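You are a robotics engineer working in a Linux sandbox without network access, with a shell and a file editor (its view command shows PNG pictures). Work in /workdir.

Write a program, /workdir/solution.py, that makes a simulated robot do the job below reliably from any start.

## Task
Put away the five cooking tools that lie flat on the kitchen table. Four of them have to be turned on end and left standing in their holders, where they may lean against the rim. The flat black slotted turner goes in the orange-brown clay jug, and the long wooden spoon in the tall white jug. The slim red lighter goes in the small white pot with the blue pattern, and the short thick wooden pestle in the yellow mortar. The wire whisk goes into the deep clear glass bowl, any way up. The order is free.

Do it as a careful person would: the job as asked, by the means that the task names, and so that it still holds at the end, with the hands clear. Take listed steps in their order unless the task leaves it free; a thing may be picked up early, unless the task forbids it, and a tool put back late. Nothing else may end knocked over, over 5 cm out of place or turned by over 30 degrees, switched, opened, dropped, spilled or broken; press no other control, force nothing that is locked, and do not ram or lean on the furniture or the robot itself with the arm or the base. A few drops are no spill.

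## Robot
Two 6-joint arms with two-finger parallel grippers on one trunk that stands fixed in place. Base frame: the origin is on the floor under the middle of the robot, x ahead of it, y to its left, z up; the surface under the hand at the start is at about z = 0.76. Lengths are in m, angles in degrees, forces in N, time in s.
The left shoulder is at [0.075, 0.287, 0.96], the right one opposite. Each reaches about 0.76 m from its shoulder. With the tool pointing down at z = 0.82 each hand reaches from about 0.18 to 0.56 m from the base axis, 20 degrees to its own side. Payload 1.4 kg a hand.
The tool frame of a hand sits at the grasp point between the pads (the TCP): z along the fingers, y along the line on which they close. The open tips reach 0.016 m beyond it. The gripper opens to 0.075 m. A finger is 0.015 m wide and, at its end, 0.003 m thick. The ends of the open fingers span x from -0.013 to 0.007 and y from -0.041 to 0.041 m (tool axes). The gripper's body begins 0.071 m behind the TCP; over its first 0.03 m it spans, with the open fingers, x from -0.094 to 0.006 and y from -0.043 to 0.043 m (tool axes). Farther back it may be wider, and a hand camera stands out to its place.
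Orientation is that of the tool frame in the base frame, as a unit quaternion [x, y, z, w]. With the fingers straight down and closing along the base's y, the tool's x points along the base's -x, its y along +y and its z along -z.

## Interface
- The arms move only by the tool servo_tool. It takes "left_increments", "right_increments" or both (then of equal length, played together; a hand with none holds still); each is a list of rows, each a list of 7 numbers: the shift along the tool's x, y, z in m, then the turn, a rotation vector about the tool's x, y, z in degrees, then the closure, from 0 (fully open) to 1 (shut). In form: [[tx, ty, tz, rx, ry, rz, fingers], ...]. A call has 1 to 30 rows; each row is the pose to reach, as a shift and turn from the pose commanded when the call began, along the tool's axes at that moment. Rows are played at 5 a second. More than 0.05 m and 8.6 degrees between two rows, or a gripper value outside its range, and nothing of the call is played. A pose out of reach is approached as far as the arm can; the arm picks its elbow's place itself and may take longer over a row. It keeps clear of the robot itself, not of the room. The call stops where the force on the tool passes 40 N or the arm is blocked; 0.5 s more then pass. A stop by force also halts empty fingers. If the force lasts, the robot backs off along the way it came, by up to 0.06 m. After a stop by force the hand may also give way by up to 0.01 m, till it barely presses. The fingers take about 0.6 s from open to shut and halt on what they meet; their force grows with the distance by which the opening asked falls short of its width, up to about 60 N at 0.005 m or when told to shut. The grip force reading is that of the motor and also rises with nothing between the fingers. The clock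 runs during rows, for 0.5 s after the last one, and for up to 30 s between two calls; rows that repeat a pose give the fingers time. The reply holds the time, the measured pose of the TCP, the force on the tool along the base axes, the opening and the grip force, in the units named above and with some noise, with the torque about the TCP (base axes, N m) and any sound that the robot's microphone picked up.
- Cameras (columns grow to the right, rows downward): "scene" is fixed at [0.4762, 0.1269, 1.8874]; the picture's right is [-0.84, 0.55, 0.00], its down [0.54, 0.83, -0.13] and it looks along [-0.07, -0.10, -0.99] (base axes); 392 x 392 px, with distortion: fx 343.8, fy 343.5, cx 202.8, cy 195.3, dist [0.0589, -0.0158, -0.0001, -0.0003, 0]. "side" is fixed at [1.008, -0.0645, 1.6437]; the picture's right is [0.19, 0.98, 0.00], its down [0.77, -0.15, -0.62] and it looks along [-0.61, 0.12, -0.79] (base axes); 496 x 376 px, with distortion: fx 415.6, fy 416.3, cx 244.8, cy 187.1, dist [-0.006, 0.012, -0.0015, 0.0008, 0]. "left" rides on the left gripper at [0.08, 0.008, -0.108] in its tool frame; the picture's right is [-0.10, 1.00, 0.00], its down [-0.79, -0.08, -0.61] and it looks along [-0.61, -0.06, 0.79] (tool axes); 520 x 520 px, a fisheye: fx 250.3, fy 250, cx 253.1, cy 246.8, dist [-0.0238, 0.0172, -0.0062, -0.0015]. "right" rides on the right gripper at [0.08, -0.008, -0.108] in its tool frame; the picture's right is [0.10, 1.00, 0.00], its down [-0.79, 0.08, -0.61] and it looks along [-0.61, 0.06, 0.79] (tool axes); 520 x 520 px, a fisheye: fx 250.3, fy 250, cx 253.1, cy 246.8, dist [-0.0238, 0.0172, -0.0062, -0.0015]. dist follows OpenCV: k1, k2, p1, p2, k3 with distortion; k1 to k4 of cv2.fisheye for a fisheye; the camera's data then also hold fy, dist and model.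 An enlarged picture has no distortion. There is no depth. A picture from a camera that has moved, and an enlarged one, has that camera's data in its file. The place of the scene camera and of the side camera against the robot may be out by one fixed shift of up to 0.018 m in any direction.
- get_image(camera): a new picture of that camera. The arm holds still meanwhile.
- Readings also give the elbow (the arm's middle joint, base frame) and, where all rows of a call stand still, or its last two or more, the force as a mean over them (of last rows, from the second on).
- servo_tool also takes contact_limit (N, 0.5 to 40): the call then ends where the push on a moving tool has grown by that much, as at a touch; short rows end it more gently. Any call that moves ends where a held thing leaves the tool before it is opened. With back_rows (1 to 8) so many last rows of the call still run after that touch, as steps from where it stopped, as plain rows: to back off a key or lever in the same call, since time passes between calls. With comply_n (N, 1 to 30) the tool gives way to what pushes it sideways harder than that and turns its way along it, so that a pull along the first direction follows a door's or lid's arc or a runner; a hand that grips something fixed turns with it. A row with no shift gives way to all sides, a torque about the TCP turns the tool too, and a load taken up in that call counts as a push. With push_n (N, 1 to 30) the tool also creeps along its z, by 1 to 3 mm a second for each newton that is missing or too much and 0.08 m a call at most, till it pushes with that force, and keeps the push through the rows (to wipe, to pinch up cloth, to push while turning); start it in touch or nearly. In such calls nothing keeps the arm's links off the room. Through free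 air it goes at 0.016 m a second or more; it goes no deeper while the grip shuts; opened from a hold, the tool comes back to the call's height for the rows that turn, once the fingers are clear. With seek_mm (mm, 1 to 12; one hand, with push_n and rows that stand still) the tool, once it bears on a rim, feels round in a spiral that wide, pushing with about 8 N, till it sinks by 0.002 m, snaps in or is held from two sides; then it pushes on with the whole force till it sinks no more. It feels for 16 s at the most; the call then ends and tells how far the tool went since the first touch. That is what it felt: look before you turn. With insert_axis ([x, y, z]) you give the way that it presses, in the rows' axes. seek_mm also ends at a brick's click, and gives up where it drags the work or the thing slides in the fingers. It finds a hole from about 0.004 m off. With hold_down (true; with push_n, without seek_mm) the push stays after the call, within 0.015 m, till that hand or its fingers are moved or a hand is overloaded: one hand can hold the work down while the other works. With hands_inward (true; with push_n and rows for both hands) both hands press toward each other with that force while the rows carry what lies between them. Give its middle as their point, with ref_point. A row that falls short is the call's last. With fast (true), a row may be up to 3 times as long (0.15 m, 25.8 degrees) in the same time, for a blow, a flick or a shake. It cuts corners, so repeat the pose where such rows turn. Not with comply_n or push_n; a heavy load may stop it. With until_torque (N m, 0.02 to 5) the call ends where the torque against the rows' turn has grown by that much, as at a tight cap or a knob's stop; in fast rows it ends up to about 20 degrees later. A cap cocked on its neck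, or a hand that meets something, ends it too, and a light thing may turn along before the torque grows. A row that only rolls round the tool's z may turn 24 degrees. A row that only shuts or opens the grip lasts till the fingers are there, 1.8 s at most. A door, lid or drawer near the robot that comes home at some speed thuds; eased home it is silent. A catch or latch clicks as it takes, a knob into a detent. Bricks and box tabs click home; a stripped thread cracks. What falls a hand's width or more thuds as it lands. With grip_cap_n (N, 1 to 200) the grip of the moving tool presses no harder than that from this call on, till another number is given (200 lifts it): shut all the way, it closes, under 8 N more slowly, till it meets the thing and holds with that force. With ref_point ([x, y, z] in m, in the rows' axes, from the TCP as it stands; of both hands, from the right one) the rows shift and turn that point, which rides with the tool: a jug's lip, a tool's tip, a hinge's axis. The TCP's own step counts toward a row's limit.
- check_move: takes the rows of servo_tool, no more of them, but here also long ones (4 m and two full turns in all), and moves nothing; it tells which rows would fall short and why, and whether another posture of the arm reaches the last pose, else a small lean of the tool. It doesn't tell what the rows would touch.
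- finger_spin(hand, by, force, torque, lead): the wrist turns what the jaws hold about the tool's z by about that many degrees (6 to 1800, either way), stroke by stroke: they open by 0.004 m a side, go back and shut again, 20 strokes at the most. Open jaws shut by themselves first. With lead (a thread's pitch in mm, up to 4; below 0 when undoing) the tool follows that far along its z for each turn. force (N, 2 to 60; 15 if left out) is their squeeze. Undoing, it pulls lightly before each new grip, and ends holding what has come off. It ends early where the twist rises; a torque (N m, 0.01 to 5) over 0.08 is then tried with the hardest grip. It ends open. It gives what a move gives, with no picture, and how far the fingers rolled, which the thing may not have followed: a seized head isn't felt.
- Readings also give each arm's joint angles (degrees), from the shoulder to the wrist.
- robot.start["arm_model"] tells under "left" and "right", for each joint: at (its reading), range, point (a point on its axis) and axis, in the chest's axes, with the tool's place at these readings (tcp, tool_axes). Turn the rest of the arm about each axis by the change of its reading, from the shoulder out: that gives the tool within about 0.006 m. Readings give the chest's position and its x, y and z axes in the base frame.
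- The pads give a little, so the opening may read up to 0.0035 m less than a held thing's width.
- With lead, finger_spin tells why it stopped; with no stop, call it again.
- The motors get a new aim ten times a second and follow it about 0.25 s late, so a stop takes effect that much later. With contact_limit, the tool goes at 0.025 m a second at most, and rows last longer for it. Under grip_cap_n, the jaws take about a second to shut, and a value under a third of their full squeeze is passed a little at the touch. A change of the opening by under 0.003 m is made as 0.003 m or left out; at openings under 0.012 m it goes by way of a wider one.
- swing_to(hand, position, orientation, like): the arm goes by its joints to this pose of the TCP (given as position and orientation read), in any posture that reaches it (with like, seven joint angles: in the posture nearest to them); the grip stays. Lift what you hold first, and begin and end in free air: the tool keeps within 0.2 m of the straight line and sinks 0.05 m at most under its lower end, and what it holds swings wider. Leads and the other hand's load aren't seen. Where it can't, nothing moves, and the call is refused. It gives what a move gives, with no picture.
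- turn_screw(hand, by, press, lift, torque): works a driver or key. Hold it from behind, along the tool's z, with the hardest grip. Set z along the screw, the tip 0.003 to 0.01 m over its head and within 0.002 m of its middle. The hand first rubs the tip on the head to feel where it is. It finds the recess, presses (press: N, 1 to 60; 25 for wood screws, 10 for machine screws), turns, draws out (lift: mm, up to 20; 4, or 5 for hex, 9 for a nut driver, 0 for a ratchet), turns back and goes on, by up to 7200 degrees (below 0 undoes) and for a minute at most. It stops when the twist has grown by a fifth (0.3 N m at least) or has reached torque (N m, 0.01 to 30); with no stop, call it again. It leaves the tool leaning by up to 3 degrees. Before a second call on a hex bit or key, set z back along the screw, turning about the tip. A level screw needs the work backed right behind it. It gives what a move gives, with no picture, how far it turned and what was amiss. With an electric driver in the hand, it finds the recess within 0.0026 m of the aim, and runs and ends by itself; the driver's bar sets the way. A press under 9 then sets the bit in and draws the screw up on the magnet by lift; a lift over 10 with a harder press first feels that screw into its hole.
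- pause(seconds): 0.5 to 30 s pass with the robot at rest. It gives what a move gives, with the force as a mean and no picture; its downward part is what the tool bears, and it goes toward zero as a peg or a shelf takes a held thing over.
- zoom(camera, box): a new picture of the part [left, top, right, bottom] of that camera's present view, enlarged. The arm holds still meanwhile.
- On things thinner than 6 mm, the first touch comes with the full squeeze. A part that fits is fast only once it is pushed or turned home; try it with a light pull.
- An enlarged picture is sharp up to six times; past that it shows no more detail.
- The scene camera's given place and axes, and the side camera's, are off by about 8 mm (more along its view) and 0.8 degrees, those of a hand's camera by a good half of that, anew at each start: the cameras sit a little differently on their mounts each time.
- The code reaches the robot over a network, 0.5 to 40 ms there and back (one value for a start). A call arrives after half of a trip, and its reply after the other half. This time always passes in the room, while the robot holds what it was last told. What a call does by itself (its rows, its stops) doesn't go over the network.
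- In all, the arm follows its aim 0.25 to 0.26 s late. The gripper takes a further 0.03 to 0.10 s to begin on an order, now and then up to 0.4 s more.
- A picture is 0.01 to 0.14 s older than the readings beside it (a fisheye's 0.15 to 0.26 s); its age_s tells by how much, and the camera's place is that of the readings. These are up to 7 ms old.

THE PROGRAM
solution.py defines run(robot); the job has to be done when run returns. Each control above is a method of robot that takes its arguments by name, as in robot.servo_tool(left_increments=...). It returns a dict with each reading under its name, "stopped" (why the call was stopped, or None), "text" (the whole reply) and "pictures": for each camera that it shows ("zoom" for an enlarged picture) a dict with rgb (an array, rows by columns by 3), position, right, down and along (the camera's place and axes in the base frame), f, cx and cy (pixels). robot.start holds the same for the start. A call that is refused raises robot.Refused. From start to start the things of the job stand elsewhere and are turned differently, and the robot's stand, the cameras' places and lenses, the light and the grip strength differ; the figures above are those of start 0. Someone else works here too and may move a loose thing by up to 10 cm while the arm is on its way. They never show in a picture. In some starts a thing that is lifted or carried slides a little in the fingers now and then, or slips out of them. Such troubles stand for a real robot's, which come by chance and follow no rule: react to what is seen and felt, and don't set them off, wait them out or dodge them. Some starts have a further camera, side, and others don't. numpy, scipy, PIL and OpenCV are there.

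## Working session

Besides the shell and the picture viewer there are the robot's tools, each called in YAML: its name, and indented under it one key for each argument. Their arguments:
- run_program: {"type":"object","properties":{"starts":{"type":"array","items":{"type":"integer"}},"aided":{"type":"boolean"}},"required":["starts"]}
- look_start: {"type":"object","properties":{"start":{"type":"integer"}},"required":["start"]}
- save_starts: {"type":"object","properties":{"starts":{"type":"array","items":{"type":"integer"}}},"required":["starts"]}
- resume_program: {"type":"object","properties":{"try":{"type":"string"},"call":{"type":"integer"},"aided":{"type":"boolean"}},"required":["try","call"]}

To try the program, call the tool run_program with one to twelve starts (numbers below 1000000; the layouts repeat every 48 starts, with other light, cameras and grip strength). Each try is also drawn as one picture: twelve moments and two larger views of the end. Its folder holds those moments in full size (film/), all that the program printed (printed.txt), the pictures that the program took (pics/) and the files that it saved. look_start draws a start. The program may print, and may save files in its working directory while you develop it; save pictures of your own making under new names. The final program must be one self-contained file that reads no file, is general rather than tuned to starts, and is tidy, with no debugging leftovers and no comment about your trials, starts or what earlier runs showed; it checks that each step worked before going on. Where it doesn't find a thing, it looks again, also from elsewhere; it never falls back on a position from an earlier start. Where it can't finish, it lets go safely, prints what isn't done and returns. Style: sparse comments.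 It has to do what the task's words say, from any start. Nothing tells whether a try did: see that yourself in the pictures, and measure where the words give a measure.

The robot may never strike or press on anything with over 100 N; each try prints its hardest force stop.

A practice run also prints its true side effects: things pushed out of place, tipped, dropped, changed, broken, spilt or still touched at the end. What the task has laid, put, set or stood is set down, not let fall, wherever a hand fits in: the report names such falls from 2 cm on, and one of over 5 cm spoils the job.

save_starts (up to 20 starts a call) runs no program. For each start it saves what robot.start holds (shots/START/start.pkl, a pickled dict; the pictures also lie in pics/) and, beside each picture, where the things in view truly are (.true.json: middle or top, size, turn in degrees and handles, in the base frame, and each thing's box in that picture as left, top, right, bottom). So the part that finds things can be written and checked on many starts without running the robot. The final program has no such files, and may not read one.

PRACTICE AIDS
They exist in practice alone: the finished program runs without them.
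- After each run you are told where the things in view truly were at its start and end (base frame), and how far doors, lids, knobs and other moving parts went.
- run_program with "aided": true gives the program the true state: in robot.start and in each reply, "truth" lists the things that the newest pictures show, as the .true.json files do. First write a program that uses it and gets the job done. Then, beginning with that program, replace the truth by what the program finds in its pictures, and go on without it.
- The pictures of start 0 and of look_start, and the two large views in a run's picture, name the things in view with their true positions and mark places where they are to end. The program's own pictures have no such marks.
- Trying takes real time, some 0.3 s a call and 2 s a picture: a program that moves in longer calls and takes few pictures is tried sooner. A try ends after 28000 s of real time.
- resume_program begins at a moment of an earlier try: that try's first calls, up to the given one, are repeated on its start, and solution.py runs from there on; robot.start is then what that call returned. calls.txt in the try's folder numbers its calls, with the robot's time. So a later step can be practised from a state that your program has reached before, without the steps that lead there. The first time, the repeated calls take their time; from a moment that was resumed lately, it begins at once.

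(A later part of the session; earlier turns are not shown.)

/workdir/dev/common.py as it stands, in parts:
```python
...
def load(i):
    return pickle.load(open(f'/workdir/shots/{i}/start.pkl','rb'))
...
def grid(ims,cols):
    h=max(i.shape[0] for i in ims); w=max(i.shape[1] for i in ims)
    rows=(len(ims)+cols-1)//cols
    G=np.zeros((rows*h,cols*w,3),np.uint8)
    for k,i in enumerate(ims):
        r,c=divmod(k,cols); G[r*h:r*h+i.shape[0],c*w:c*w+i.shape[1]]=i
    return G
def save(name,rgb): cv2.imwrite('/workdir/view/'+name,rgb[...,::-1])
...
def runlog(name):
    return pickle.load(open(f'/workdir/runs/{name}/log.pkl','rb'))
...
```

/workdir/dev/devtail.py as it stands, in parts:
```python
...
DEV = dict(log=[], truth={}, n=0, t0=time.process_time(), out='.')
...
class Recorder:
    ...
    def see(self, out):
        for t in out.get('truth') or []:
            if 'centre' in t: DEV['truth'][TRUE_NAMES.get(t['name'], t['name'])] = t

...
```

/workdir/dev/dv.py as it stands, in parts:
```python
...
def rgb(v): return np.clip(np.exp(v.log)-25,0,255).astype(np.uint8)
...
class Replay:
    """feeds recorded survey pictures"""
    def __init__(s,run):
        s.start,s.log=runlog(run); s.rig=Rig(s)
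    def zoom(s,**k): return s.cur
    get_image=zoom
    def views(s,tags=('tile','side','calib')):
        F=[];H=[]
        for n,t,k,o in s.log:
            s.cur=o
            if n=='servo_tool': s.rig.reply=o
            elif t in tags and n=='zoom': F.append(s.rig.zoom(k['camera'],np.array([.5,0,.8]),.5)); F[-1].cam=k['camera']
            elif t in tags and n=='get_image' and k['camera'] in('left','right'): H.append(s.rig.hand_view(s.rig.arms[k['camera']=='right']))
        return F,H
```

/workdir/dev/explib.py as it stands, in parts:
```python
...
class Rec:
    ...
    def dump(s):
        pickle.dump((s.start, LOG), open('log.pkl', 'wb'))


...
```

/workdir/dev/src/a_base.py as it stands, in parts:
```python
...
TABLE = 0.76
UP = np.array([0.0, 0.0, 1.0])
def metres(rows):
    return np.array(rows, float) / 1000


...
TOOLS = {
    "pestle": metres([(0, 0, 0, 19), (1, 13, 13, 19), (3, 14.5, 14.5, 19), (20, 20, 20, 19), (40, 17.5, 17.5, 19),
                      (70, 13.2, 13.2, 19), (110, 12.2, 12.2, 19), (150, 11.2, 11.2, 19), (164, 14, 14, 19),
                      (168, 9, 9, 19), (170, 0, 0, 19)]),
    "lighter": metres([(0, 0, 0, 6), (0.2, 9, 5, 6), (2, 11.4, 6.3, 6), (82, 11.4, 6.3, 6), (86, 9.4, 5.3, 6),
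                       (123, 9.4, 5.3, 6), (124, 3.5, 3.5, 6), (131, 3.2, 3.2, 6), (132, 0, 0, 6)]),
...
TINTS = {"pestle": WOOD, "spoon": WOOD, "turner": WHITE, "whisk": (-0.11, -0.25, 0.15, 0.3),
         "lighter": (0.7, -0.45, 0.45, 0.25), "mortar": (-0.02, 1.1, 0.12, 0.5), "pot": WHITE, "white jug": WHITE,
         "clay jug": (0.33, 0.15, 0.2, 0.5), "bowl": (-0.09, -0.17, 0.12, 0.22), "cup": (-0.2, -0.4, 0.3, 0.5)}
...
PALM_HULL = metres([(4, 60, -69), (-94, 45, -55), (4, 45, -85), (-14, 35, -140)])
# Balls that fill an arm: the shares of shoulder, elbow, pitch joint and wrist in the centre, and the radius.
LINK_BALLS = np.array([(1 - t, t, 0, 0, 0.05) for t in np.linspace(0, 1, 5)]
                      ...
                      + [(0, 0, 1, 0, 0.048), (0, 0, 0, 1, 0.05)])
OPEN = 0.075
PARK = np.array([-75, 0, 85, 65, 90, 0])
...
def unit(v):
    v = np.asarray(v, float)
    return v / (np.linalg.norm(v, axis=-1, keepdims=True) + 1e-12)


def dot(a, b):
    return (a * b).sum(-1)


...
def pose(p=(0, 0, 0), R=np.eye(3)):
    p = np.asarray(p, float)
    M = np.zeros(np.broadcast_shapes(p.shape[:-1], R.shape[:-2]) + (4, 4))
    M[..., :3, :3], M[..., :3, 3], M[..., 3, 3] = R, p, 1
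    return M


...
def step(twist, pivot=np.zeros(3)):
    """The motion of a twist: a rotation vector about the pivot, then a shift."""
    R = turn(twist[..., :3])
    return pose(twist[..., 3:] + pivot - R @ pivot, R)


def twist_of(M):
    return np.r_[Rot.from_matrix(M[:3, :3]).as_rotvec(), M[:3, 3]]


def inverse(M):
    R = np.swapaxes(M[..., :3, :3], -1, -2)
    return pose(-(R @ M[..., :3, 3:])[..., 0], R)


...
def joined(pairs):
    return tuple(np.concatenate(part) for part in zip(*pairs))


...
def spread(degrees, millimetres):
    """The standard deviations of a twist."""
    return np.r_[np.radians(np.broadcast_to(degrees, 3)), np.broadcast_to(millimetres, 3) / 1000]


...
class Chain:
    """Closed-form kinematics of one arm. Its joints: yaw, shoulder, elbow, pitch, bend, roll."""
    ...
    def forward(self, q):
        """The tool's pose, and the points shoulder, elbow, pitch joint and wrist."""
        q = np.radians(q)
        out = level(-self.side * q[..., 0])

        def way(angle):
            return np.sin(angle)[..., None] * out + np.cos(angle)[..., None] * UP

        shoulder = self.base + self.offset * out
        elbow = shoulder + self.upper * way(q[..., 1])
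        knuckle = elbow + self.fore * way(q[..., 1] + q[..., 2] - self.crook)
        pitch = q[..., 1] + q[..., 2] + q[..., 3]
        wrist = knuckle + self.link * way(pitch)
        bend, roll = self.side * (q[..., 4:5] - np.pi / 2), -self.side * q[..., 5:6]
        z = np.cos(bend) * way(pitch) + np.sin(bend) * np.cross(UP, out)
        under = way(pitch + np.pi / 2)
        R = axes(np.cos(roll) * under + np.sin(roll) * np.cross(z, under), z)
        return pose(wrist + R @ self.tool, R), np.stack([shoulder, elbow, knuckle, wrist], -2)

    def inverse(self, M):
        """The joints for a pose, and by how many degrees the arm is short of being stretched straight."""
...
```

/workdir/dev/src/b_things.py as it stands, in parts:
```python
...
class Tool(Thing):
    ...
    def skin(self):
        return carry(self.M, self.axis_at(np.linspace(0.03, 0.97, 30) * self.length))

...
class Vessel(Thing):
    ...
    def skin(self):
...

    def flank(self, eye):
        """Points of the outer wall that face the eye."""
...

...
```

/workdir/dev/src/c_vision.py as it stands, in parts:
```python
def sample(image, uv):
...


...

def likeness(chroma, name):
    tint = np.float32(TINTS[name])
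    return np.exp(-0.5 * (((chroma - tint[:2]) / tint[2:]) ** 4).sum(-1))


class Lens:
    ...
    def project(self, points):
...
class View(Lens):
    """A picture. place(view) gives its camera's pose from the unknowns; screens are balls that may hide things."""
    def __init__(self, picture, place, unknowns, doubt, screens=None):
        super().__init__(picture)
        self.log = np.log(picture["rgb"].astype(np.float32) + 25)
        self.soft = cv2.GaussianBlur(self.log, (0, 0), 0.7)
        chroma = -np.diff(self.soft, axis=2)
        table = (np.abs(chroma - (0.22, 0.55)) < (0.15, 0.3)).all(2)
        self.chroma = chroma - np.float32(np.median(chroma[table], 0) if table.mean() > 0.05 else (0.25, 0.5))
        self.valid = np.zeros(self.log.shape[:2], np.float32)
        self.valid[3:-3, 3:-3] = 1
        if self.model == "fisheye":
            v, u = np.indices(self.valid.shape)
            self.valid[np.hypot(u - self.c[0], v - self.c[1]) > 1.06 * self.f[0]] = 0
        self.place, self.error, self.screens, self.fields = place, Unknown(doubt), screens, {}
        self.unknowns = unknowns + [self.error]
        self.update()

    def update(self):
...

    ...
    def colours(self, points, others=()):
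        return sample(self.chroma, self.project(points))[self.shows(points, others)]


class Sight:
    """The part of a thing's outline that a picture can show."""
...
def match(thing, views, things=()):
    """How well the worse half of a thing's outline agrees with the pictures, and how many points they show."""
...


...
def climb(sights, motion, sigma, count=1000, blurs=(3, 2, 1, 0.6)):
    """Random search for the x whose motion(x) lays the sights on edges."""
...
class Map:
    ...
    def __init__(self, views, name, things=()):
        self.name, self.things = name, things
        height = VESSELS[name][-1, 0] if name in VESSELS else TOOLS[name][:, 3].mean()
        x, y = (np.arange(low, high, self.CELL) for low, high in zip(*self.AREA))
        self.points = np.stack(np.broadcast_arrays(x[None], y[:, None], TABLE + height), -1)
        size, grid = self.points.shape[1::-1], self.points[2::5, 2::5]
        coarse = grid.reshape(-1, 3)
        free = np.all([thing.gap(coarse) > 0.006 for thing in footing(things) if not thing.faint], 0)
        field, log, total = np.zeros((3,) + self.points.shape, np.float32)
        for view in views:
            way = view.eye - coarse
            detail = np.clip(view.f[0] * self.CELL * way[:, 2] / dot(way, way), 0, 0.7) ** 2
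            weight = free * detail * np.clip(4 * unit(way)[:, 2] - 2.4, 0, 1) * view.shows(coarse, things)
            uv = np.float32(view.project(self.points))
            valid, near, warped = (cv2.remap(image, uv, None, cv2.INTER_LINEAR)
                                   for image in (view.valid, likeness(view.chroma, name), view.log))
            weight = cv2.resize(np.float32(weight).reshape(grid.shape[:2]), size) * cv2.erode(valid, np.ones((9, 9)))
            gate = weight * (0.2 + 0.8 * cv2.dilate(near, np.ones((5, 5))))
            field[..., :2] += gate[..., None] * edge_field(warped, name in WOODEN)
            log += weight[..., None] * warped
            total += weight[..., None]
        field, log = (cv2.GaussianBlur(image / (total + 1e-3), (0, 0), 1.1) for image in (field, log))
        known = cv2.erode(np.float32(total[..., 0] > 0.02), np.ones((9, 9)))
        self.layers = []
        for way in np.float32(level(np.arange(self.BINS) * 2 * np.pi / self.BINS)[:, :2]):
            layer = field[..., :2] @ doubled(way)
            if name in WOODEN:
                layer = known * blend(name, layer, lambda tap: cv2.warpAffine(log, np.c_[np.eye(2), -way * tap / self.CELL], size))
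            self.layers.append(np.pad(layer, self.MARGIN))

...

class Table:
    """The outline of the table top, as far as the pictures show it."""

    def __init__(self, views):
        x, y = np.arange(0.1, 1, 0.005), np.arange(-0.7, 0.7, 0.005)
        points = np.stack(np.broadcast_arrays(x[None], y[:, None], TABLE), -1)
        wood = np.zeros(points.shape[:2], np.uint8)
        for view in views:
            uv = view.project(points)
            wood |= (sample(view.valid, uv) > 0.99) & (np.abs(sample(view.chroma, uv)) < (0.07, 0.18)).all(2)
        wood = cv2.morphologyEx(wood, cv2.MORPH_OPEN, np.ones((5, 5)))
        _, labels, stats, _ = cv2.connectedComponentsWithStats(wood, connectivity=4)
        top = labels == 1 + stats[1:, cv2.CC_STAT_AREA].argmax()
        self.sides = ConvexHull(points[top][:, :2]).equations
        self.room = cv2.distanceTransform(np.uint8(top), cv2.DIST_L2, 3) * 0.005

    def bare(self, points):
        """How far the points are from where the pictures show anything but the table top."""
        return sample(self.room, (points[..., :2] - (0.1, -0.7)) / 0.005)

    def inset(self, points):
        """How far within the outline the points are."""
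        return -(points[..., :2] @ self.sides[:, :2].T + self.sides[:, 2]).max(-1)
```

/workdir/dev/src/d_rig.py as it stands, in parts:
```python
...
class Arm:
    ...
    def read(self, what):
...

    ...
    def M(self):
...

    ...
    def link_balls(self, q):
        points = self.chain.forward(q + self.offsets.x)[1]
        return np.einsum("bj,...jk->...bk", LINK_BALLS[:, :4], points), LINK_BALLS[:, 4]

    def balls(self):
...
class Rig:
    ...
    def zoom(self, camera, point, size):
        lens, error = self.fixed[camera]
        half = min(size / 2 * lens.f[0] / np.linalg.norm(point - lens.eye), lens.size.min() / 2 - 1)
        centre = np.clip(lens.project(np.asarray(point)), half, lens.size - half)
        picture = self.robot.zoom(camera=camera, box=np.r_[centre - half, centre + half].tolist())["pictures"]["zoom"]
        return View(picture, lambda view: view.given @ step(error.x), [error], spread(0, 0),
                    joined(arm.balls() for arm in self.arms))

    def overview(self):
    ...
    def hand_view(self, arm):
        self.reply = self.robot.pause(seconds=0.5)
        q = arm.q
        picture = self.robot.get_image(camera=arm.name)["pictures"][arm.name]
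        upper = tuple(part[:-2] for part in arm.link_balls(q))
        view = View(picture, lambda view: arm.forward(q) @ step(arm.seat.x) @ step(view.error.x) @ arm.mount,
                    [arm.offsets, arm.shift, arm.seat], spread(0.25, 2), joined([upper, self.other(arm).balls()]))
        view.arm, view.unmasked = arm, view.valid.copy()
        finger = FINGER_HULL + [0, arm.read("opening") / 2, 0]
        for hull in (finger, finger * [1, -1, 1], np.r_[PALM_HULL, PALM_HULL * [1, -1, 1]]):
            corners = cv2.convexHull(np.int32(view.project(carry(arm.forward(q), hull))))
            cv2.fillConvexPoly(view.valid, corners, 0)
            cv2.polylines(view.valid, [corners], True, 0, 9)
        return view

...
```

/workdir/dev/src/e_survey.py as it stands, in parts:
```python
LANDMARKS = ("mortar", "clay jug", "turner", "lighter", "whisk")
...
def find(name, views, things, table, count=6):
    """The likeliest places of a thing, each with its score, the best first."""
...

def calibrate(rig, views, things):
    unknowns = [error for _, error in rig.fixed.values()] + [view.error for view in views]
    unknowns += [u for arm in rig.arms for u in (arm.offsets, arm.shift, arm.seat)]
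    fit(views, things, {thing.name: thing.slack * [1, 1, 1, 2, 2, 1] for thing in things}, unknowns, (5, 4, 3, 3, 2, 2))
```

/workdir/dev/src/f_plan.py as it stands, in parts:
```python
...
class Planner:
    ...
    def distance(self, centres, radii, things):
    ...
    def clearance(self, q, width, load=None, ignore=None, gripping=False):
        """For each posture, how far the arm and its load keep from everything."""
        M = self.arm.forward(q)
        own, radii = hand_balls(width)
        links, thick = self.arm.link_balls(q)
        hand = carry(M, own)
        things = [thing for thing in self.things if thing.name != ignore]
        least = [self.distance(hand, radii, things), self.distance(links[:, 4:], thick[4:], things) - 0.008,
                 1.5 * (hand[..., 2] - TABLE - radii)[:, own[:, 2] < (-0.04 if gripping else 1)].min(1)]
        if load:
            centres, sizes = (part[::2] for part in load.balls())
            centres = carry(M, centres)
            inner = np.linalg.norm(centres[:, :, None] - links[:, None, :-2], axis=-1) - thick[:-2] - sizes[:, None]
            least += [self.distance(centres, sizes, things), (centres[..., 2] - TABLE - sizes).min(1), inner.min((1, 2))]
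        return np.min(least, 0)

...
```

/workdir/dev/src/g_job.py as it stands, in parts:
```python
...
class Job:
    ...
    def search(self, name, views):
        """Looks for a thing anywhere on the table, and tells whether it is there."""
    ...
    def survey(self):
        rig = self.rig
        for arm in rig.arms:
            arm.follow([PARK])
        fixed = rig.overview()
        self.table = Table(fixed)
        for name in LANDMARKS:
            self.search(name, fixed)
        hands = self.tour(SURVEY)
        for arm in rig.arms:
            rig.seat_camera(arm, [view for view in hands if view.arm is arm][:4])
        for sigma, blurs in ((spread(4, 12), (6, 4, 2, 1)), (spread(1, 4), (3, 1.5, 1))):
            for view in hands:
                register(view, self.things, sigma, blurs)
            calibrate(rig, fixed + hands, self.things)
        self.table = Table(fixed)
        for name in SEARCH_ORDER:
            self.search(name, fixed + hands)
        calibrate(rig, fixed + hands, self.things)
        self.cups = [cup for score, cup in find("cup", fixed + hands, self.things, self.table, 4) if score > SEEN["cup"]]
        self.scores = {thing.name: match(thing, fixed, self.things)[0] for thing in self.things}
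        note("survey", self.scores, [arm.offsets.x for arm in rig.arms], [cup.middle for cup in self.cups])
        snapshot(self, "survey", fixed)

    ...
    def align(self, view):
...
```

```bash
cd /workdir/dev; cat > rp.py <<'E'
from dv import *
exec(open('/workdir/dev/devtail.py').read().split('plain_run = run')[0])
import os
class Done(Exception): pass
class Play:
    """returns the logged replies in order"""
    class Refused(Exception): pass
    def __init__(s,run,stop=10**9): s.start,s.log=runlog(run); s.k=0; s.stop=stop
    def __getattr__(s,name):
        def call(**k):
            if s.k>=min(len(s.log),s.stop): raise Done()
            n,t,kw,o=s.log[s.k]
            assert n==name,(s.k,n,name)
            s.k+=1; return o
        return call
E
cat > t25.py <<'E'
from dv import *
s=load(0); m=s['arm_model']['left']
print(np.array(m['point'])*1000, m['axis'], m['tcp'], m['tool_axes'], m['at'])
ims=[]
for run,ks in [('007_start35',[55,56,72,73,283,284,120,121]),('007_start27',[124,125,91,92])]:
    R=Replay(run); rig=R.rig
    for k,(n,t,kw,o) in enumerate(R.log,1):
        if 'left_position' in o: rig.reply=o
        if k in ks:
            R.cur=o; v=rig.zoom(kw['camera'],np.array([.5,0,.8]),.5)
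            im=cv2.resize(rgb(v),None,fx=1.3,fy=1.3,interpolation=cv2.INTER_CUBIC)
            im=(255*(im/255.)**0.6).astype(np.uint8)
            for c,r in zip(*v.screens):
                u=(v.project(c)+.5)*1.3-.5; rr=r*v.f[0]/dot(c-v.eye,v.M[:3,2])*1.3
                if r>0.025: cv2.circle(im,tuple(int(x) for x in u),int(rr),(0,255,0),1)
            ims.append(im[:,:510])
save('c.png',grid(ims,4))
E
python3 t25.py
```

```text
[[ 60.  300.  -40.9]
 [ 75.  286.8   0. ]
 [ 75.  286.8   0. ]
 [116.2 250.5 258.2]
 [302.4  86.6 303.8]
 [332.4  60.2 230. ]
 [302.8  86.  194.5]] [[0.0, 0.0, -1.0], [0.6607, 0.7507, 0.0], [0.0, 0.0, 0.0], [0.6607, 0.7507, 0.0], [0.6607, 0.7507, 0.0], [0.7507, -0.6607, 0.0059], [0.0008, 0.0098, 1.0]] [0.2587, 0.0848, 0.0635] [[-1.0, 0.0029, 0.0007], [0.0029, 0.9999, -0.0098], [-0.0008, -0.0098, -1.0]] [41.35, 12.0, 0.0, 81.36, 86.3, 89.55, 41.18]
```

View /workdir/view/c.png

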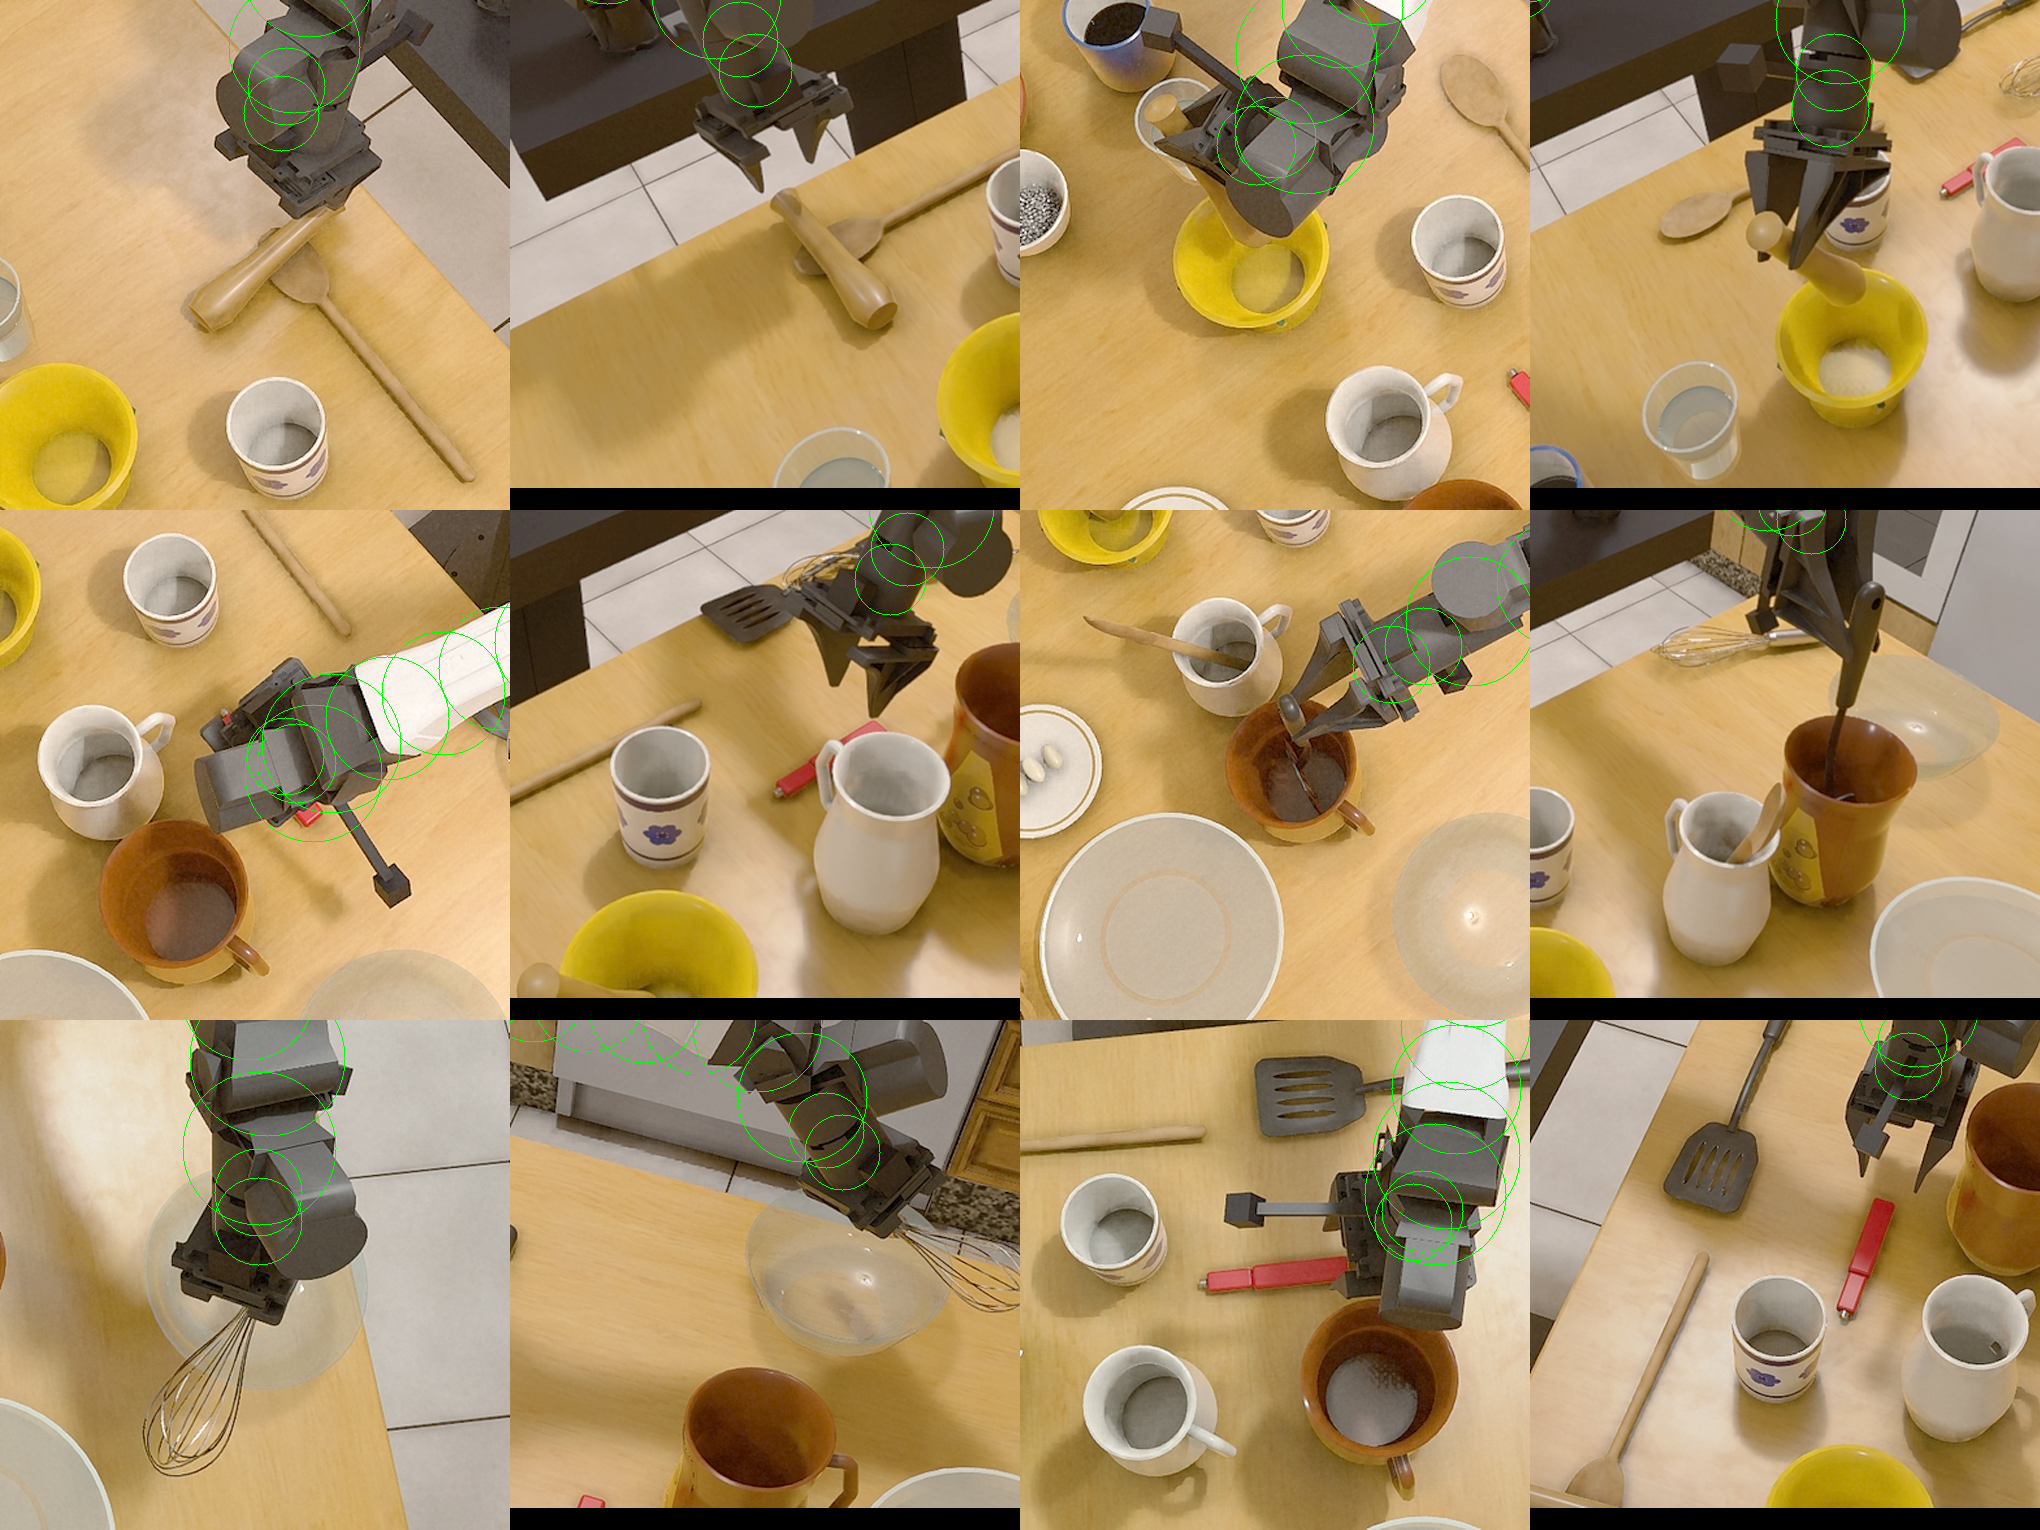

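```bash
cd /workdir/dev; python3 - <<'E'
p='src/a_base.py'; s=open(p).read()
a=s.index("# Balls that fill an arm"); b=s.index("OPEN = 0.075")
s=s[:a]+'''# Balls that fill an arm: the shares of the vectors that Chain.forward gives in the centre, and the radius.
UPPER_BALLS = np.array([(1 - t, t, 0, 0, 0, 0, 0, 0.05) for t in np.linspace(0, 1, 5)]
                       + [(0, 1 - t, t, 0, 0, 0, 0, 0.04) for t in np.linspace(0.17, 0.83, 5)])
WRIST_BALLS = np.array([(0, 0, 1, 0, 0, 0, 0, 0.045)] + [(0, 0, 0, 1, *ball) for ball in metres(
    [(0, 0, 0, 34), (-35, 0, 25, 30), (0, 0, 35, 31), (0, 0, 60, 31)]
    + [(19 * np.cos(t), 19 * np.sin(t), 81, 13) for t in np.radians(np.arange(0, 360, 60))])])
LINK_BALLS = np.r_[UPPER_BALLS, WRIST_BALLS]
'''+s[b:]
s=s.replace('''"""The tool's pose, and the points shoulder, elbow, pitch joint and wrist."""''','''"""The tool's pose; then shoulder, elbow, pitch joint and wrist, and the wrist's axes ahead, across and over."""''')
s=s.replace('''        return pose(wrist + R @ self.tool, R), np.stack([shoulder, elbow, knuckle, wrist], -2)''','''        vectors = [shoulder, elbow, knuckle, wrist, way(pitch), np.cross(UP, out), -under]
        return pose(wrist + R @ self.tool, R), np.stack(vectors, -2)''')
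open(p,'w').write(s)
p='src/d_rig.py'; s=open(p).read()
s=s.replace("LINK_BALLS[:, :4], points), LINK_BALLS[:, 4]","LINK_BALLS[:, :-1], points), LINK_BALLS[:, -1]")
s=s.replace("upper = tuple(part[:-2] for part in arm.link_balls(q))","upper = tuple(part[:len(UPPER_BALLS)] for part in arm.link_balls(q))")
s=s.replace('''        return View(picture, lambda view: view.given @ step(error.x), [error], spread(0, 0),
                    joined(arm.balls() for arm in self.arms))
''','''        view = View(picture, lambda view: view.given @ step(error.x), [error], spread(0, 0),
                    joined(arm.balls() for arm in self.arms))
        view.camera = camera
        return view
''')
open(p,'w').write(s)
p='src/f_plan.py'; s=open(p).read()
s=s.replace("self.distance(links[:, 4:], thick[4:], things) - 0.008,","self.distance(links[:, 4:], thick[4:], things) - 0.002,")
s=s.replace("links[:, None, :-2], axis=-1) - thick[:-2] - sizes[:, None]","links[:, None], axis=-1) - thick - sizes[:, None]")
open(p,'w').write(s)
p='src/e_survey.py'; s=open(p).read()
s=s.replace('''def calibrate(rig, views, things):''','''def register_fixed(views, things):
    """Searches for the error of a fixed camera that lays the things' outlines on the edges in its views."""
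    pivot = np.mean([thing.middle for thing in things], 0)
    sights = [Sight(view, thing, things) for view in views for thing in things]
    x = climb(sights, lambda x: step(x, pivot), spread(0.8, 20), 1500, (9, 5, 2.5, 1))
    views[0].unknowns[0].x = twist_of(inverse(views[0].given) @ inverse(step(x, pivot)) @ views[0].M)
    for view in views:
        view.update()


def calibrate(rig, views, things):''')
open(p,'w').write(s)
p='src/g_job.py'; s=open(p).read()
s=s.replace('''        self.table = Table(fixed)
        for name in LANDMARKS:
            self.search(name, fixed)
''','''        above = [view for view in fixed if view.camera == "scene"]
        self.table = Table(above)
        for name in LANDMARKS:
            self.search(name, above)
''')
s=s.replace('''            calibrate(rig, fixed + hands, self.things)
        self.table = Table(fixed)
''','''            calibrate(rig, above + hands, self.things)
        if "side" in rig.fixed:
            register_fixed(fixed[len(above):], self.things)
            calibrate(rig, fixed + hands, self.things)
        self.table = Table(above)
''')
open(p,'w').write(s)
E
cat > t26.py <<'E'
from rp import *
import sys,pickle
run=sys.argv[1]; DEV['out']='/tmp/'+run; os.makedirs(DEV['out'],exist_ok=True)
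P=Play(run); job=Job(Recorder(P)); job.survey()
print({k:e.x*np.r_[[57.3]*3,[1000]*3] for k,(l,e) in job.rig.fixed.items()})
st=dict(known={n:t.M for n,t in job.known.items()},cups=[c.M for c in job.cups],fixed={k:e.x for k,(l,e) in job.rig.fixed.items()},arms=[(a.offsets.x,a.shift.x,a.seat.x,a.mount) for a in job.rig.arms],table=job.table.__dict__,k=P.k,scores=job.scores)
pickle.dump(st,open(DEV['out']+'/state.pkl','wb'))
E
cat >> rp.py <<'E'
def restore(run):
    DEV['out']='/tmp/'+run
    st=pickle.load(open(DEV['out']+'/state.pkl','rb')); P=Play(run); job=Job(Recorder(P))
    job.known={n:(Tool if n in TOOLS else Vessel)(n,M) for n,M in st['known'].items()}; job.cups=[Vessel('cup',M) for M in st['cups']]
    for k,x in st['fixed'].items(): job.rig.fixed[k][1].x=x
    for a,x in zip(job.rig.arms,st['arms']): a.offsets.x,a.shift.x,a.seat.x,a.mount=x
    job.table=Table.__new__(Table); job.table.__dict__.update(st['table']); job.scores=st['scores']
    seek(job,P,st['k']); return job,P
def seek(job,P,k):
    """the next call is number k+1"""
    P.k=k; DEV['log']=P.log[:k]
    for n,t,kw,o in P.log[:k]:
        if 'left_position' in o: job.rig.reply=o
        job.rig.robot.see(o)
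E
export OMP_NUM_THREADS=1; (python3 t26.py 007_start27 > /tmp/o0 2>&1 & python3 t26.py 007_start35 > /tmp/o1 2>&1; wait); cut -c1-250 /tmp/o0 /tmp/o1
```

```text
Traceback (most recent call last):
  File "/workdir/dev/t26.py", line 4, in <module>
    P=Play(run); job=Job(Recorder(P)); job.survey()
                                       ~~~~~~~~~~^^
  File "/workdir/dev/src/g_job.py", line 57, in survey
    self.search(name, above)
    ~~~~~~~~~~~^^^^^^^^^^^^^
  File "/workdir/dev/src/g_job.py", line 41, in search
    note("search", name, score, thing)
    ^^^^
NameError: name 'note' is not defined. Did you mean: 'None'?
Traceback (most recent call last):
  File "/workdir/dev/t26.py", line 4, in <module>
    P=Play(run); job=Job(Recorder(P)); job.survey()
                                       ~~~~~~~~~~^^
  File "/workdir/dev/src/g_job.py", line 57, in survey
    self.search(name, above)
    ~~~~~~~~~~~^^^^^^^^^^^^^
  File "/workdir/dev/src/g_job.py", line 41, in search
    note("search", name, score, thing)
    ^^^^
NameError: name 'note' is not defined. Did you mean: 'None'?
```

```bash
cd /workdir/dev; python3 - <<'E'
s=open('rp.py').read()
s=s.replace("from dv import *\n","exec(open('/workdir/dev/dv.py').read())\n")
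open('rp.py','w').write(s)
E
export OMP_NUM_THREADS=1; (python3 t26.py 007_start27 > /tmp/o0 2>&1 & python3 t26.py 007_start35 > /tmp/o1 2>&1; wait); cut -c1-250 /tmp/o0 /tmp/o1
```

```text
#10 c1 search mortar 0.495 [mortar mid [ 0.559 -0.212  0.846] x [ 1.    -0.009 -0.   ]]
#10 c2 search clay jug 0.302 [clay jug mid [0.604 0.139 0.926] x [ 1.     0.024 -0.   ]]
#10 c5 search turner 0.504 [turner mid [0.323 0.227 0.775] x [ 0.001 -1.    -0.   ] err [-7 -3  5] true yaw -90.0 tilt 0]
#10 c6 search lighter 0.551 [lighter mid [0.488 0.065 0.766] x [ 0.002 -1.    -0.003] err [-7 -2  0] true yaw 0.0 tilt 90]
#10 c8 search whisk 0.458 [whisk mid [0.424 0.4   0.781] x [-0.055 -0.999  0.001] err [-8 -5 -5] true yaw -95.0 tilt 0]
#50 c30 search mortar 0.457 [mortar mid [ 0.566 -0.206  0.846] x [ 1.    -0.004 -0.   ]]
#50 c35 search clay jug 0.507 [clay jug mid [0.61  0.144 0.926] x [ 1.    0.03 -0.  ]]
#50 c39 search white jug 0.436 [white jug mid [ 0.609 -0.035  0.912] x [ 1.     0.016 -0.   ]]
#50 c45 search pot 0.492 [pot mid [ 0.455 -0.057  0.855] x [ 1.    -0.027 -0.   ]]
#50 c50 search bowl 0.101 [bowl mid [0.776 0.129 0.83 ] x [ 1.     0.014 -0.   ]]
#50 c56 search turner 0.669 [turner mid [0.33  0.233 0.775] x [ 0.005 -1.     0.003] err [0 3 5] true yaw -90.0 tilt 0]
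#50 c61 search lighter 0.654 [lighter mid [0.496 0.071 0.767] x [ 0.    -1.     0.001] err [1 4 1] true yaw 0.0 tilt 90]
#50 c67 search whisk 0.365 [whisk mid [0.43  0.408 0.781] x [-0.067 -0.998  0.004] err [-2  3 -5] true yaw -95.0 tilt 0]
#50 c73 search spoon 0.482 [spoon mid [ 0.355 -0.126  0.768] x [-0.022 -1.    -0.006] err [ 2  4 -2] true yaw -91.0 tilt 10]
#50 c79 search pestle 0.314 [pestle mid [ 0.367 -0.248  0.779] x [-0.996 -0.086 -0.004] err [ 1  4 -4] true yaw -84.0 tilt 87]
#50 c85 survey morta=0.528 clay =0.386 turne=0.581 light=0.564 whisk=0.374 white=0.492 pot=0.439 spoon=0.368 pestl=0.354 ([-0.47   0.969 -0.796  1.154 -0.236 -0.697] [-0.3  0.9 -0.9  1.2 -0.8  3.9]) ([ 0.594 -0.347  0.855])
{'scene': array([-0.167,  0.104, -0.07 ,  4.391,  4.268,  1.894]), 'side': array([-0.126, -0.137, -0.878, -0.762,  3.241, -6.069])}
#10 c1 search mortar 0.520 [mortar mid [ 0.598 -0.199  0.847] x [ 1. -0. -0.]]
#10 c3 search clay jug 0.459 [clay jug mid [0.623 0.13  0.926] x [1.    0.027 0.   ]]
#10 c5 search turner 0.505 [turner mid [0.283 0.265 0.775] x [ 0.004 -1.    -0.001] err [-2  5  5] true yaw -89.0 tilt 0]
#10 c7 search lighter 0.524 [lighter mid [0.486 0.076 0.766] x [-0.016  1.    -0.001] err [-9  9  0] true yaw 0.0 tilt 90]
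#10 c9 search whisk 0.448 [whisk mid [0.429 0.316 0.78 ] x [-0.015 -1.     0.001] err [-1 16 -7] true yaw -90.0 tilt 0]
#50 c30 search mortar 0.480 [mortar mid [ 0.611 -0.207  0.846] x [ 0.995  0.101 -0.   ]]
#50 c36 search clay jug 0.454 [clay jug mid [0.634 0.126 0.926] x [ 0.998 -0.056  0.   ]]
#50 c41 search white jug 0.413 [white jug mid [ 0.618 -0.004  0.912] x [ 0.997 -0.072  0.   ]]
#50 c46 search pot 0.348 [pot mid [ 0.578 -0.478  0.855] x [ 1.     0.031 -0.   ]]
#50 c50 search bowl 0.415 [bowl mid [0.578 0.335 0.831] x [ 1.     0.014 -0.   ]]
#50 c56 search turner 0.621 [turner mid [0.29  0.257 0.776] x [ 0.013 -1.     0.001] err [ 5 -3  6] true yaw -89.0 tilt 0]
#50 c62 search lighter 0.596 [lighter mid [0.497 0.063 0.768] x [-0.007 -1.    -0.004] err [ 2 -4  2] true yaw 0.0 tilt 90]
#50 c68 search whisk 0.358 [whisk mid [0.434 0.295 0.782] x [ 0.008 -1.    -0.003] err [ 4 -5 -5] true yaw -90.0 tilt 0]
#50 c74 search spoon 0.435 [spoon mid [ 0.355 -0.133  0.768] x [-0.031 -1.     0.002] err [ 2 -3 -2] true yaw -91.0 tilt 10]
#50 c79 search pestle 0.273 [pestle mid [ 0.368 -0.254  0.784] x [-0.995 -0.097 -0.012] err [ 2 -2  1] true yaw -84.0 tilt 87]
#50 c86 survey morta=0.470 clay =0.518 turne=0.553 light=0.431 whisk=0.421 white=0.468 pot=0.401 bowl=0.334 spoon=0.452 pestl=0.335 ([ 0.582  0.564 -0.637 -0.571  0.625 -0.808] [ 0.571  0.736 -1.347  0.641  2.444 -0.731]) ([ 0.469 -0.101  0.855] [ 0.
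{'scene': array([  0.396,  -0.3  ,  -0.521,  -5.528,  10.019, -18.263]), 'side': array([ 0.302,  0.649,  0.111, -5.802, -0.075,  1.691])}
```

```bash
cd /workdir/dev; cat >> rp.py <<'E'
def survey_views(job,P):
    F=[];H=[]; k0=P.k
    for k,(n,t,kw,o) in enumerate(P.log[:k0]):
        if n=='zoom': seek(job,P,k); F.append(job.rig.zoom(kw['camera'],np.array([.5,0,.8]),.5))
        if n=='pause' and P.log[k+1][0]=='get_image': seek(job,P,k); H.append(job.rig.hand_view(job.rig.arms[P.log[k+1][2]['camera']=='right']))
    seek(job,P,k0); return F,H
E
cat > t27.py <<'E'
exec(open('rp.py').read())
ims=[]
for run in ['007_start27','007_start35']:
    job,P=restore(run); F,H=survey_views(job,P)
    for v in H: job.align(v)
    x, y = np.arange(0.1, 1, 0.003), np.arange(-0.7, 0.7, 0.003)
    pts = np.stack(np.broadcast_arrays(x[None], y[:, None], TABLE), -1)
    im=np.zeros(pts.shape,np.uint8)
    for v in F[:6]:
        uv=v.project(pts); ok=sample(v.valid,uv)>.99; im[ok]=sample(rgb(v),uv)[ok]
    m=im.copy(); m[job.table.bare(pts)>0]//=2; m[np.abs(job.table.inset(pts))<0.002]=(0,255,0)
    ims+=[im,m]
    th=[t for t in job.things if t.name!='pot']
    for s,c in find('pot',F+H,th,job.table):
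        wall=np.concatenate([v.colours(c.flank(v.eye),th) for v in F+H]); col=np.concatenate([v.colours(c.skin(),th) for v in F+H])
        print(round(s,2),c.middle,match(c,F+H,th),'blue',(wall[:,1]<-0.7).mean().round(2),'white',likeness(wall,'pot').mean().round(2),len(wall),'skin',likeness(col,'pot').mean(),np.percentile(wall,[10,50,90],axis=0).T.ravel())
save('c.png',grid(ims,4))
E
OMP_NUM_THREADS=1 python3 t27.py
```

```text
0.54 [ 0.455 -0.057  0.855] (np.float64(0.5439212413136126), 1478) blue 0.06 white 0.33 631 skin 0.9564251 [-0.13  -0.079 -0.015 -0.622 -0.327 -0.181]
0.2 [ 0.592 -0.346  0.855] (np.float64(0.3273141551840316), 1022) blue 0.0 white 0.5 443 skin 0.81361425 [-0.232 -0.121 -0.006 -0.408 -0.209  0.143]
0.02 [ 0.745 -0.381  0.856] (np.float64(0.07510833129716402), 1013) blue 0.0 white 0.49 585 skin 0.22730978 [-0.216 -0.091  0.012 -0.468 -0.302  0.151]
0.01 [ 0.745 -0.376  0.856] (np.float64(0.04301873564334295), 1025) blue 0.0 white 0.44 591 skin 0.24853148 [-0.212 -0.085  0.016 -0.464 -0.28   0.177]
0.01 [ 0.808 -0.064  0.855] (np.float64(0.04652278108915739), 1139) blue 0.0 white 0.86 375 skin 0.19759734 [-0.227 -0.206 -0.057 -0.468 -0.391 -0.164]
0.01 [ 0.748 -0.378  0.855] (np.float64(0.03778728043862996), 1020) blue 0.0 white 0.47 591 skin 0.22457065 [-0.215 -0.089  0.015 -0.466 -0.294  0.158]
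0.42 [ 0.578 -0.48   0.856] (np.float64(0.42225418758125777), 668) blue 0.08 white 0.27 418 skin 0.9486025 [-0.244 -0.122 -0.001 -0.688 -0.535 -0.214]
0.29 [ 0.468 -0.103  0.855] (np.float64(0.48842612964226567), 1577) blue 0.04 white 0.21 675 skin 0.9755333 [-0.116 -0.06   0.016 -0.552 -0.235 -0.079]
0.16 [ 0.591 -0.353  0.856] (np.float64(0.30007743796488906), 1069) blue 0.0 white 0.42 587 skin 0.6181961 [-0.205 -0.121  0.011 -0.308 -0.154  0.135]
0.03 [ 0.201 -0.24   0.855] (np.float64(0.06488302354192693), 418) blue 0.0 white 0.87 234 skin 0.37249973 [-0.197 -0.155 -0.104 -0.482 -0.385 -0.242]
0.02 [0.204 0.282 0.856] (np.float64(0.038084240400849755), 536) blue 0.0 white 0.91 261 skin 0.4013857 [-0.201 -0.176 -0.123 -0.481 -0.336 -0.274]
-0.02 [0.238 0.012 0.855] (np.float64(-0.03887995322003037), 571) blue 0.0 white 0.56 349 skin 0.53371954 [-0.198 -0.116  0.033 -0.482 -0.268  0.122]
```

View /workdir/view/c.png

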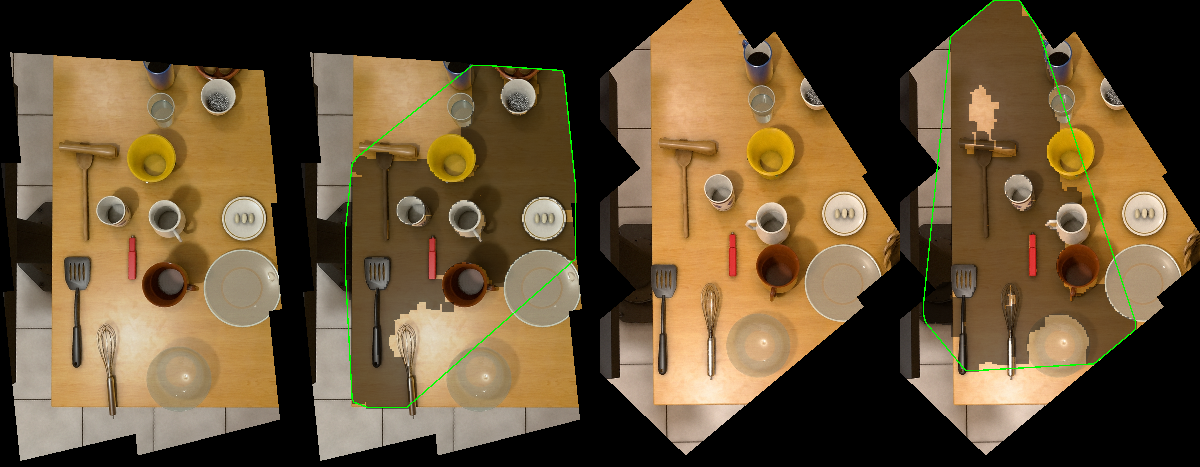

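```bash
cd /workdir/dev; python3 - <<'E'
s=open('dv.py').read()
s=s.replace("    get_image=zoom\n","    get_image=zoom\n    def pause(s,**k): return s.rig.reply\n")
open('dv.py','w').write(s)
p='src/c_vision.py'; s=open(p).read()
s=s.replace('''        self.chroma = chroma - np.float32(np.median(chroma[table], 0) if table.mean() > 0.05 else (0.25, 0.5))
''','''        tint = np.dstack([chroma, self.soft[..., 1]])
        self.tint = tint - np.float32(np.median(tint[table], 0) if table.mean() > 0.05 else (0.25, 0.5, 5))
''')
s=s.replace("sample(self.chroma,","sample(self.tint,").replace("likeness(view.chroma, name)","likeness(view.tint, name)")
s=s.replace('''def likeness(chroma, name):
    tint = np.float32(TINTS[name])
    return np.exp(-0.5 * (((chroma - tint[:2]) / tint[2:]) ** 4).sum(-1))''','''def likeness(tint, name):
    usual, stray = np.float32(TINTS[name]).reshape(2, 2)
    return np.exp(-0.5 * (((tint[..., :2] - usual) / stray) ** 4).sum(-1))''')
a=s.index("class Table:")
s=s[:a]+'''class Table:
    """The table top, as far as the pictures show it."""
    CELL, CORNER = 0.005, (0.1, -0.7)

    def __init__(self, views):
        x, y = (low + self.CELL * np.arange(count) for low, count in zip(self.CORNER, (180, 280)))
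        points = np.stack(np.broadcast_arrays(x[None], y[:, None], TABLE), -1)
        votes = np.zeros(points.shape[:2])
        for view in views:
            uv = view.project(points)
            tint = sample(view.tint, uv)
            wood = ((tint > (-0.1, -0.22, -0.55)) & (tint < (0.12, 0.3, 0.6))).all(2)
            votes += (sample(view.valid, uv) > 0.99) * (unit(view.eye - points)[..., 2] > 0.5) * (wood - 0.55)
        wood = cv2.morphologyEx(np.uint8(votes > 0), cv2.MORPH_OPEN, np.ones((4, 4)))
        _, labels, stats, _ = cv2.connectedComponentsWithStats(wood, connectivity=4)
        top = labels == 1 + stats[1:, cv2.CC_STAT_AREA].argmax()
        sides = ConvexHull(points[top][:, :2]).equations
        self.sides = sides[(sides[:, 0] < -0.9) | (sides[:, 1] > 0.9)]
        self.room = cv2.distanceTransform(np.uint8(top), cv2.DIST_L2, 3) * self.CELL

    def bare(self, points):
        """How far the points are from where the pictures show anything but the table top."""
        return sample(self.room, (points[..., :2] - self.CORNER) / self.CELL)

    def inset(self, points):
        """How far the points are within the near and the left edge."""
        return -(points[..., :2] @ self.sides[:, :2].T + self.sides[:, 2]).max(-1, initial=-1)
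'''
open(p,'w').write(s)
E
cat t11.py; ls /tmp/*.pkl | head -30
```

```text
# anchor things on the truth, register all views, store
from dv import *
import sys
def load_run(r,fresh=False):
    i=int(r.split('start')[1]); W=true_world(i); R=Replay(r); rig=R.rig; F,H=R.views()
    fn=f'/tmp/anch{i}.pkl'
    U=[e for _,e in rig.fixed.values()]+[v.error for v in H]+[u for a in rig.arms for u in (a.offsets,a.shift,a.seat)]
    things=list(W.values())
    if not fresh:
        x,m,Ms=pickle.load(open(fn,'rb'))
        for u,v in zip(U,x): u.x=v
        for a,v in zip(rig.arms,m): a.mount=v
        for t in things: t.M=Ms[t.name]
        for v in F+H: v.update()
    def store(): pickle.dump(([u.x for u in U],[a.mount for a in rig.arms],{t.name:t.M for t in things}),open(fn,'wb'))
    return rig,F,H,things,U,store
if __name__=='__main__':
  for r in RUNS[:12][int(sys.argv[1])::2]:
    rig,F,H,things,U,store=load_run(r,True)
    for cam,(l,e) in rig.fixed.items():
        V=[v for v in F if v.cam==cam]; C=V[0].given
        e.x=climb([Sight(v,t,things) for v in V for t in things],lambda x:C@inverse(step(x))@inverse(C),spread(0.7,12),blurs=(10,6,3,1.5))
    for v in F: v.update()
    for a in rig.arms: rig.seat_camera(a,[v for v in H if v.arm is a][:4])
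    for v in H: register(v,things,spread(4,12),(6,4,2,1))
    fit(F+H,things,{},U,(5,4,3,3,2,2))
    for v in H: register(v,things,spread(1,4),(3,1.5,1))
    M0={t.name:t.M for t in things}
    fit(F+H,things,{t.name:spread((3,1,1),(1.5,1.5,0.5)) if t.name in TOOLS else spread((0,0,3),(1,1,0)) for t in things},U,(5,4,3,3,2,2))
    store()
    print(r,'view err',np.round([np.degrees(np.linalg.norm(v.error.x[:3])) for v in H],1),np.round([1000*np.linalg.norm(v.error.x[3:]) for v in H]),[(a.shift.x*1000).round() for a in rig.arms])
    print('   ',' '.join(f'{t.name[:3]} {match(t,F,things)[0]:.2f} {match(t,H,things)[0]:.2f} {((t.M-M0[t.name])[:3,3]*1000).round().astype(int)}' for t in things),flush=True)
/tmp/D0.pkl
/tmp/D1.pkl
/tmp/E0.pkl
/tmp/E1.pkl
/tmp/N0.pkl
/tmp/N1.pkl
/tmp/anch102.pkl
/tmp/anch105.pkl
/tmp/anch106.pkl
/tmp/anch108.pkl
/tmp/anch109.pkl
/tmp/anch136.pkl
/tmp/anch137.pkl
/tmp/anch138.pkl
/tmp/anch140.pkl
/tmp/anch141.pkl
/tmp/anch143.pkl
/tmp/anch97.pkl
/tmp/cal102.pkl
/tmp/cal105.pkl
/tmp/cal106.pkl
/tmp/cal108.pkl
/tmp/cal109.pkl
/tmp/cal136.pkl
/tmp/cal137.pkl
/tmp/cal138.pkl
/tmp/cal140.pkl
/tmp/cal141.pkl
/tmp/cal143.pkl
/tmp/cal97.pkl
```

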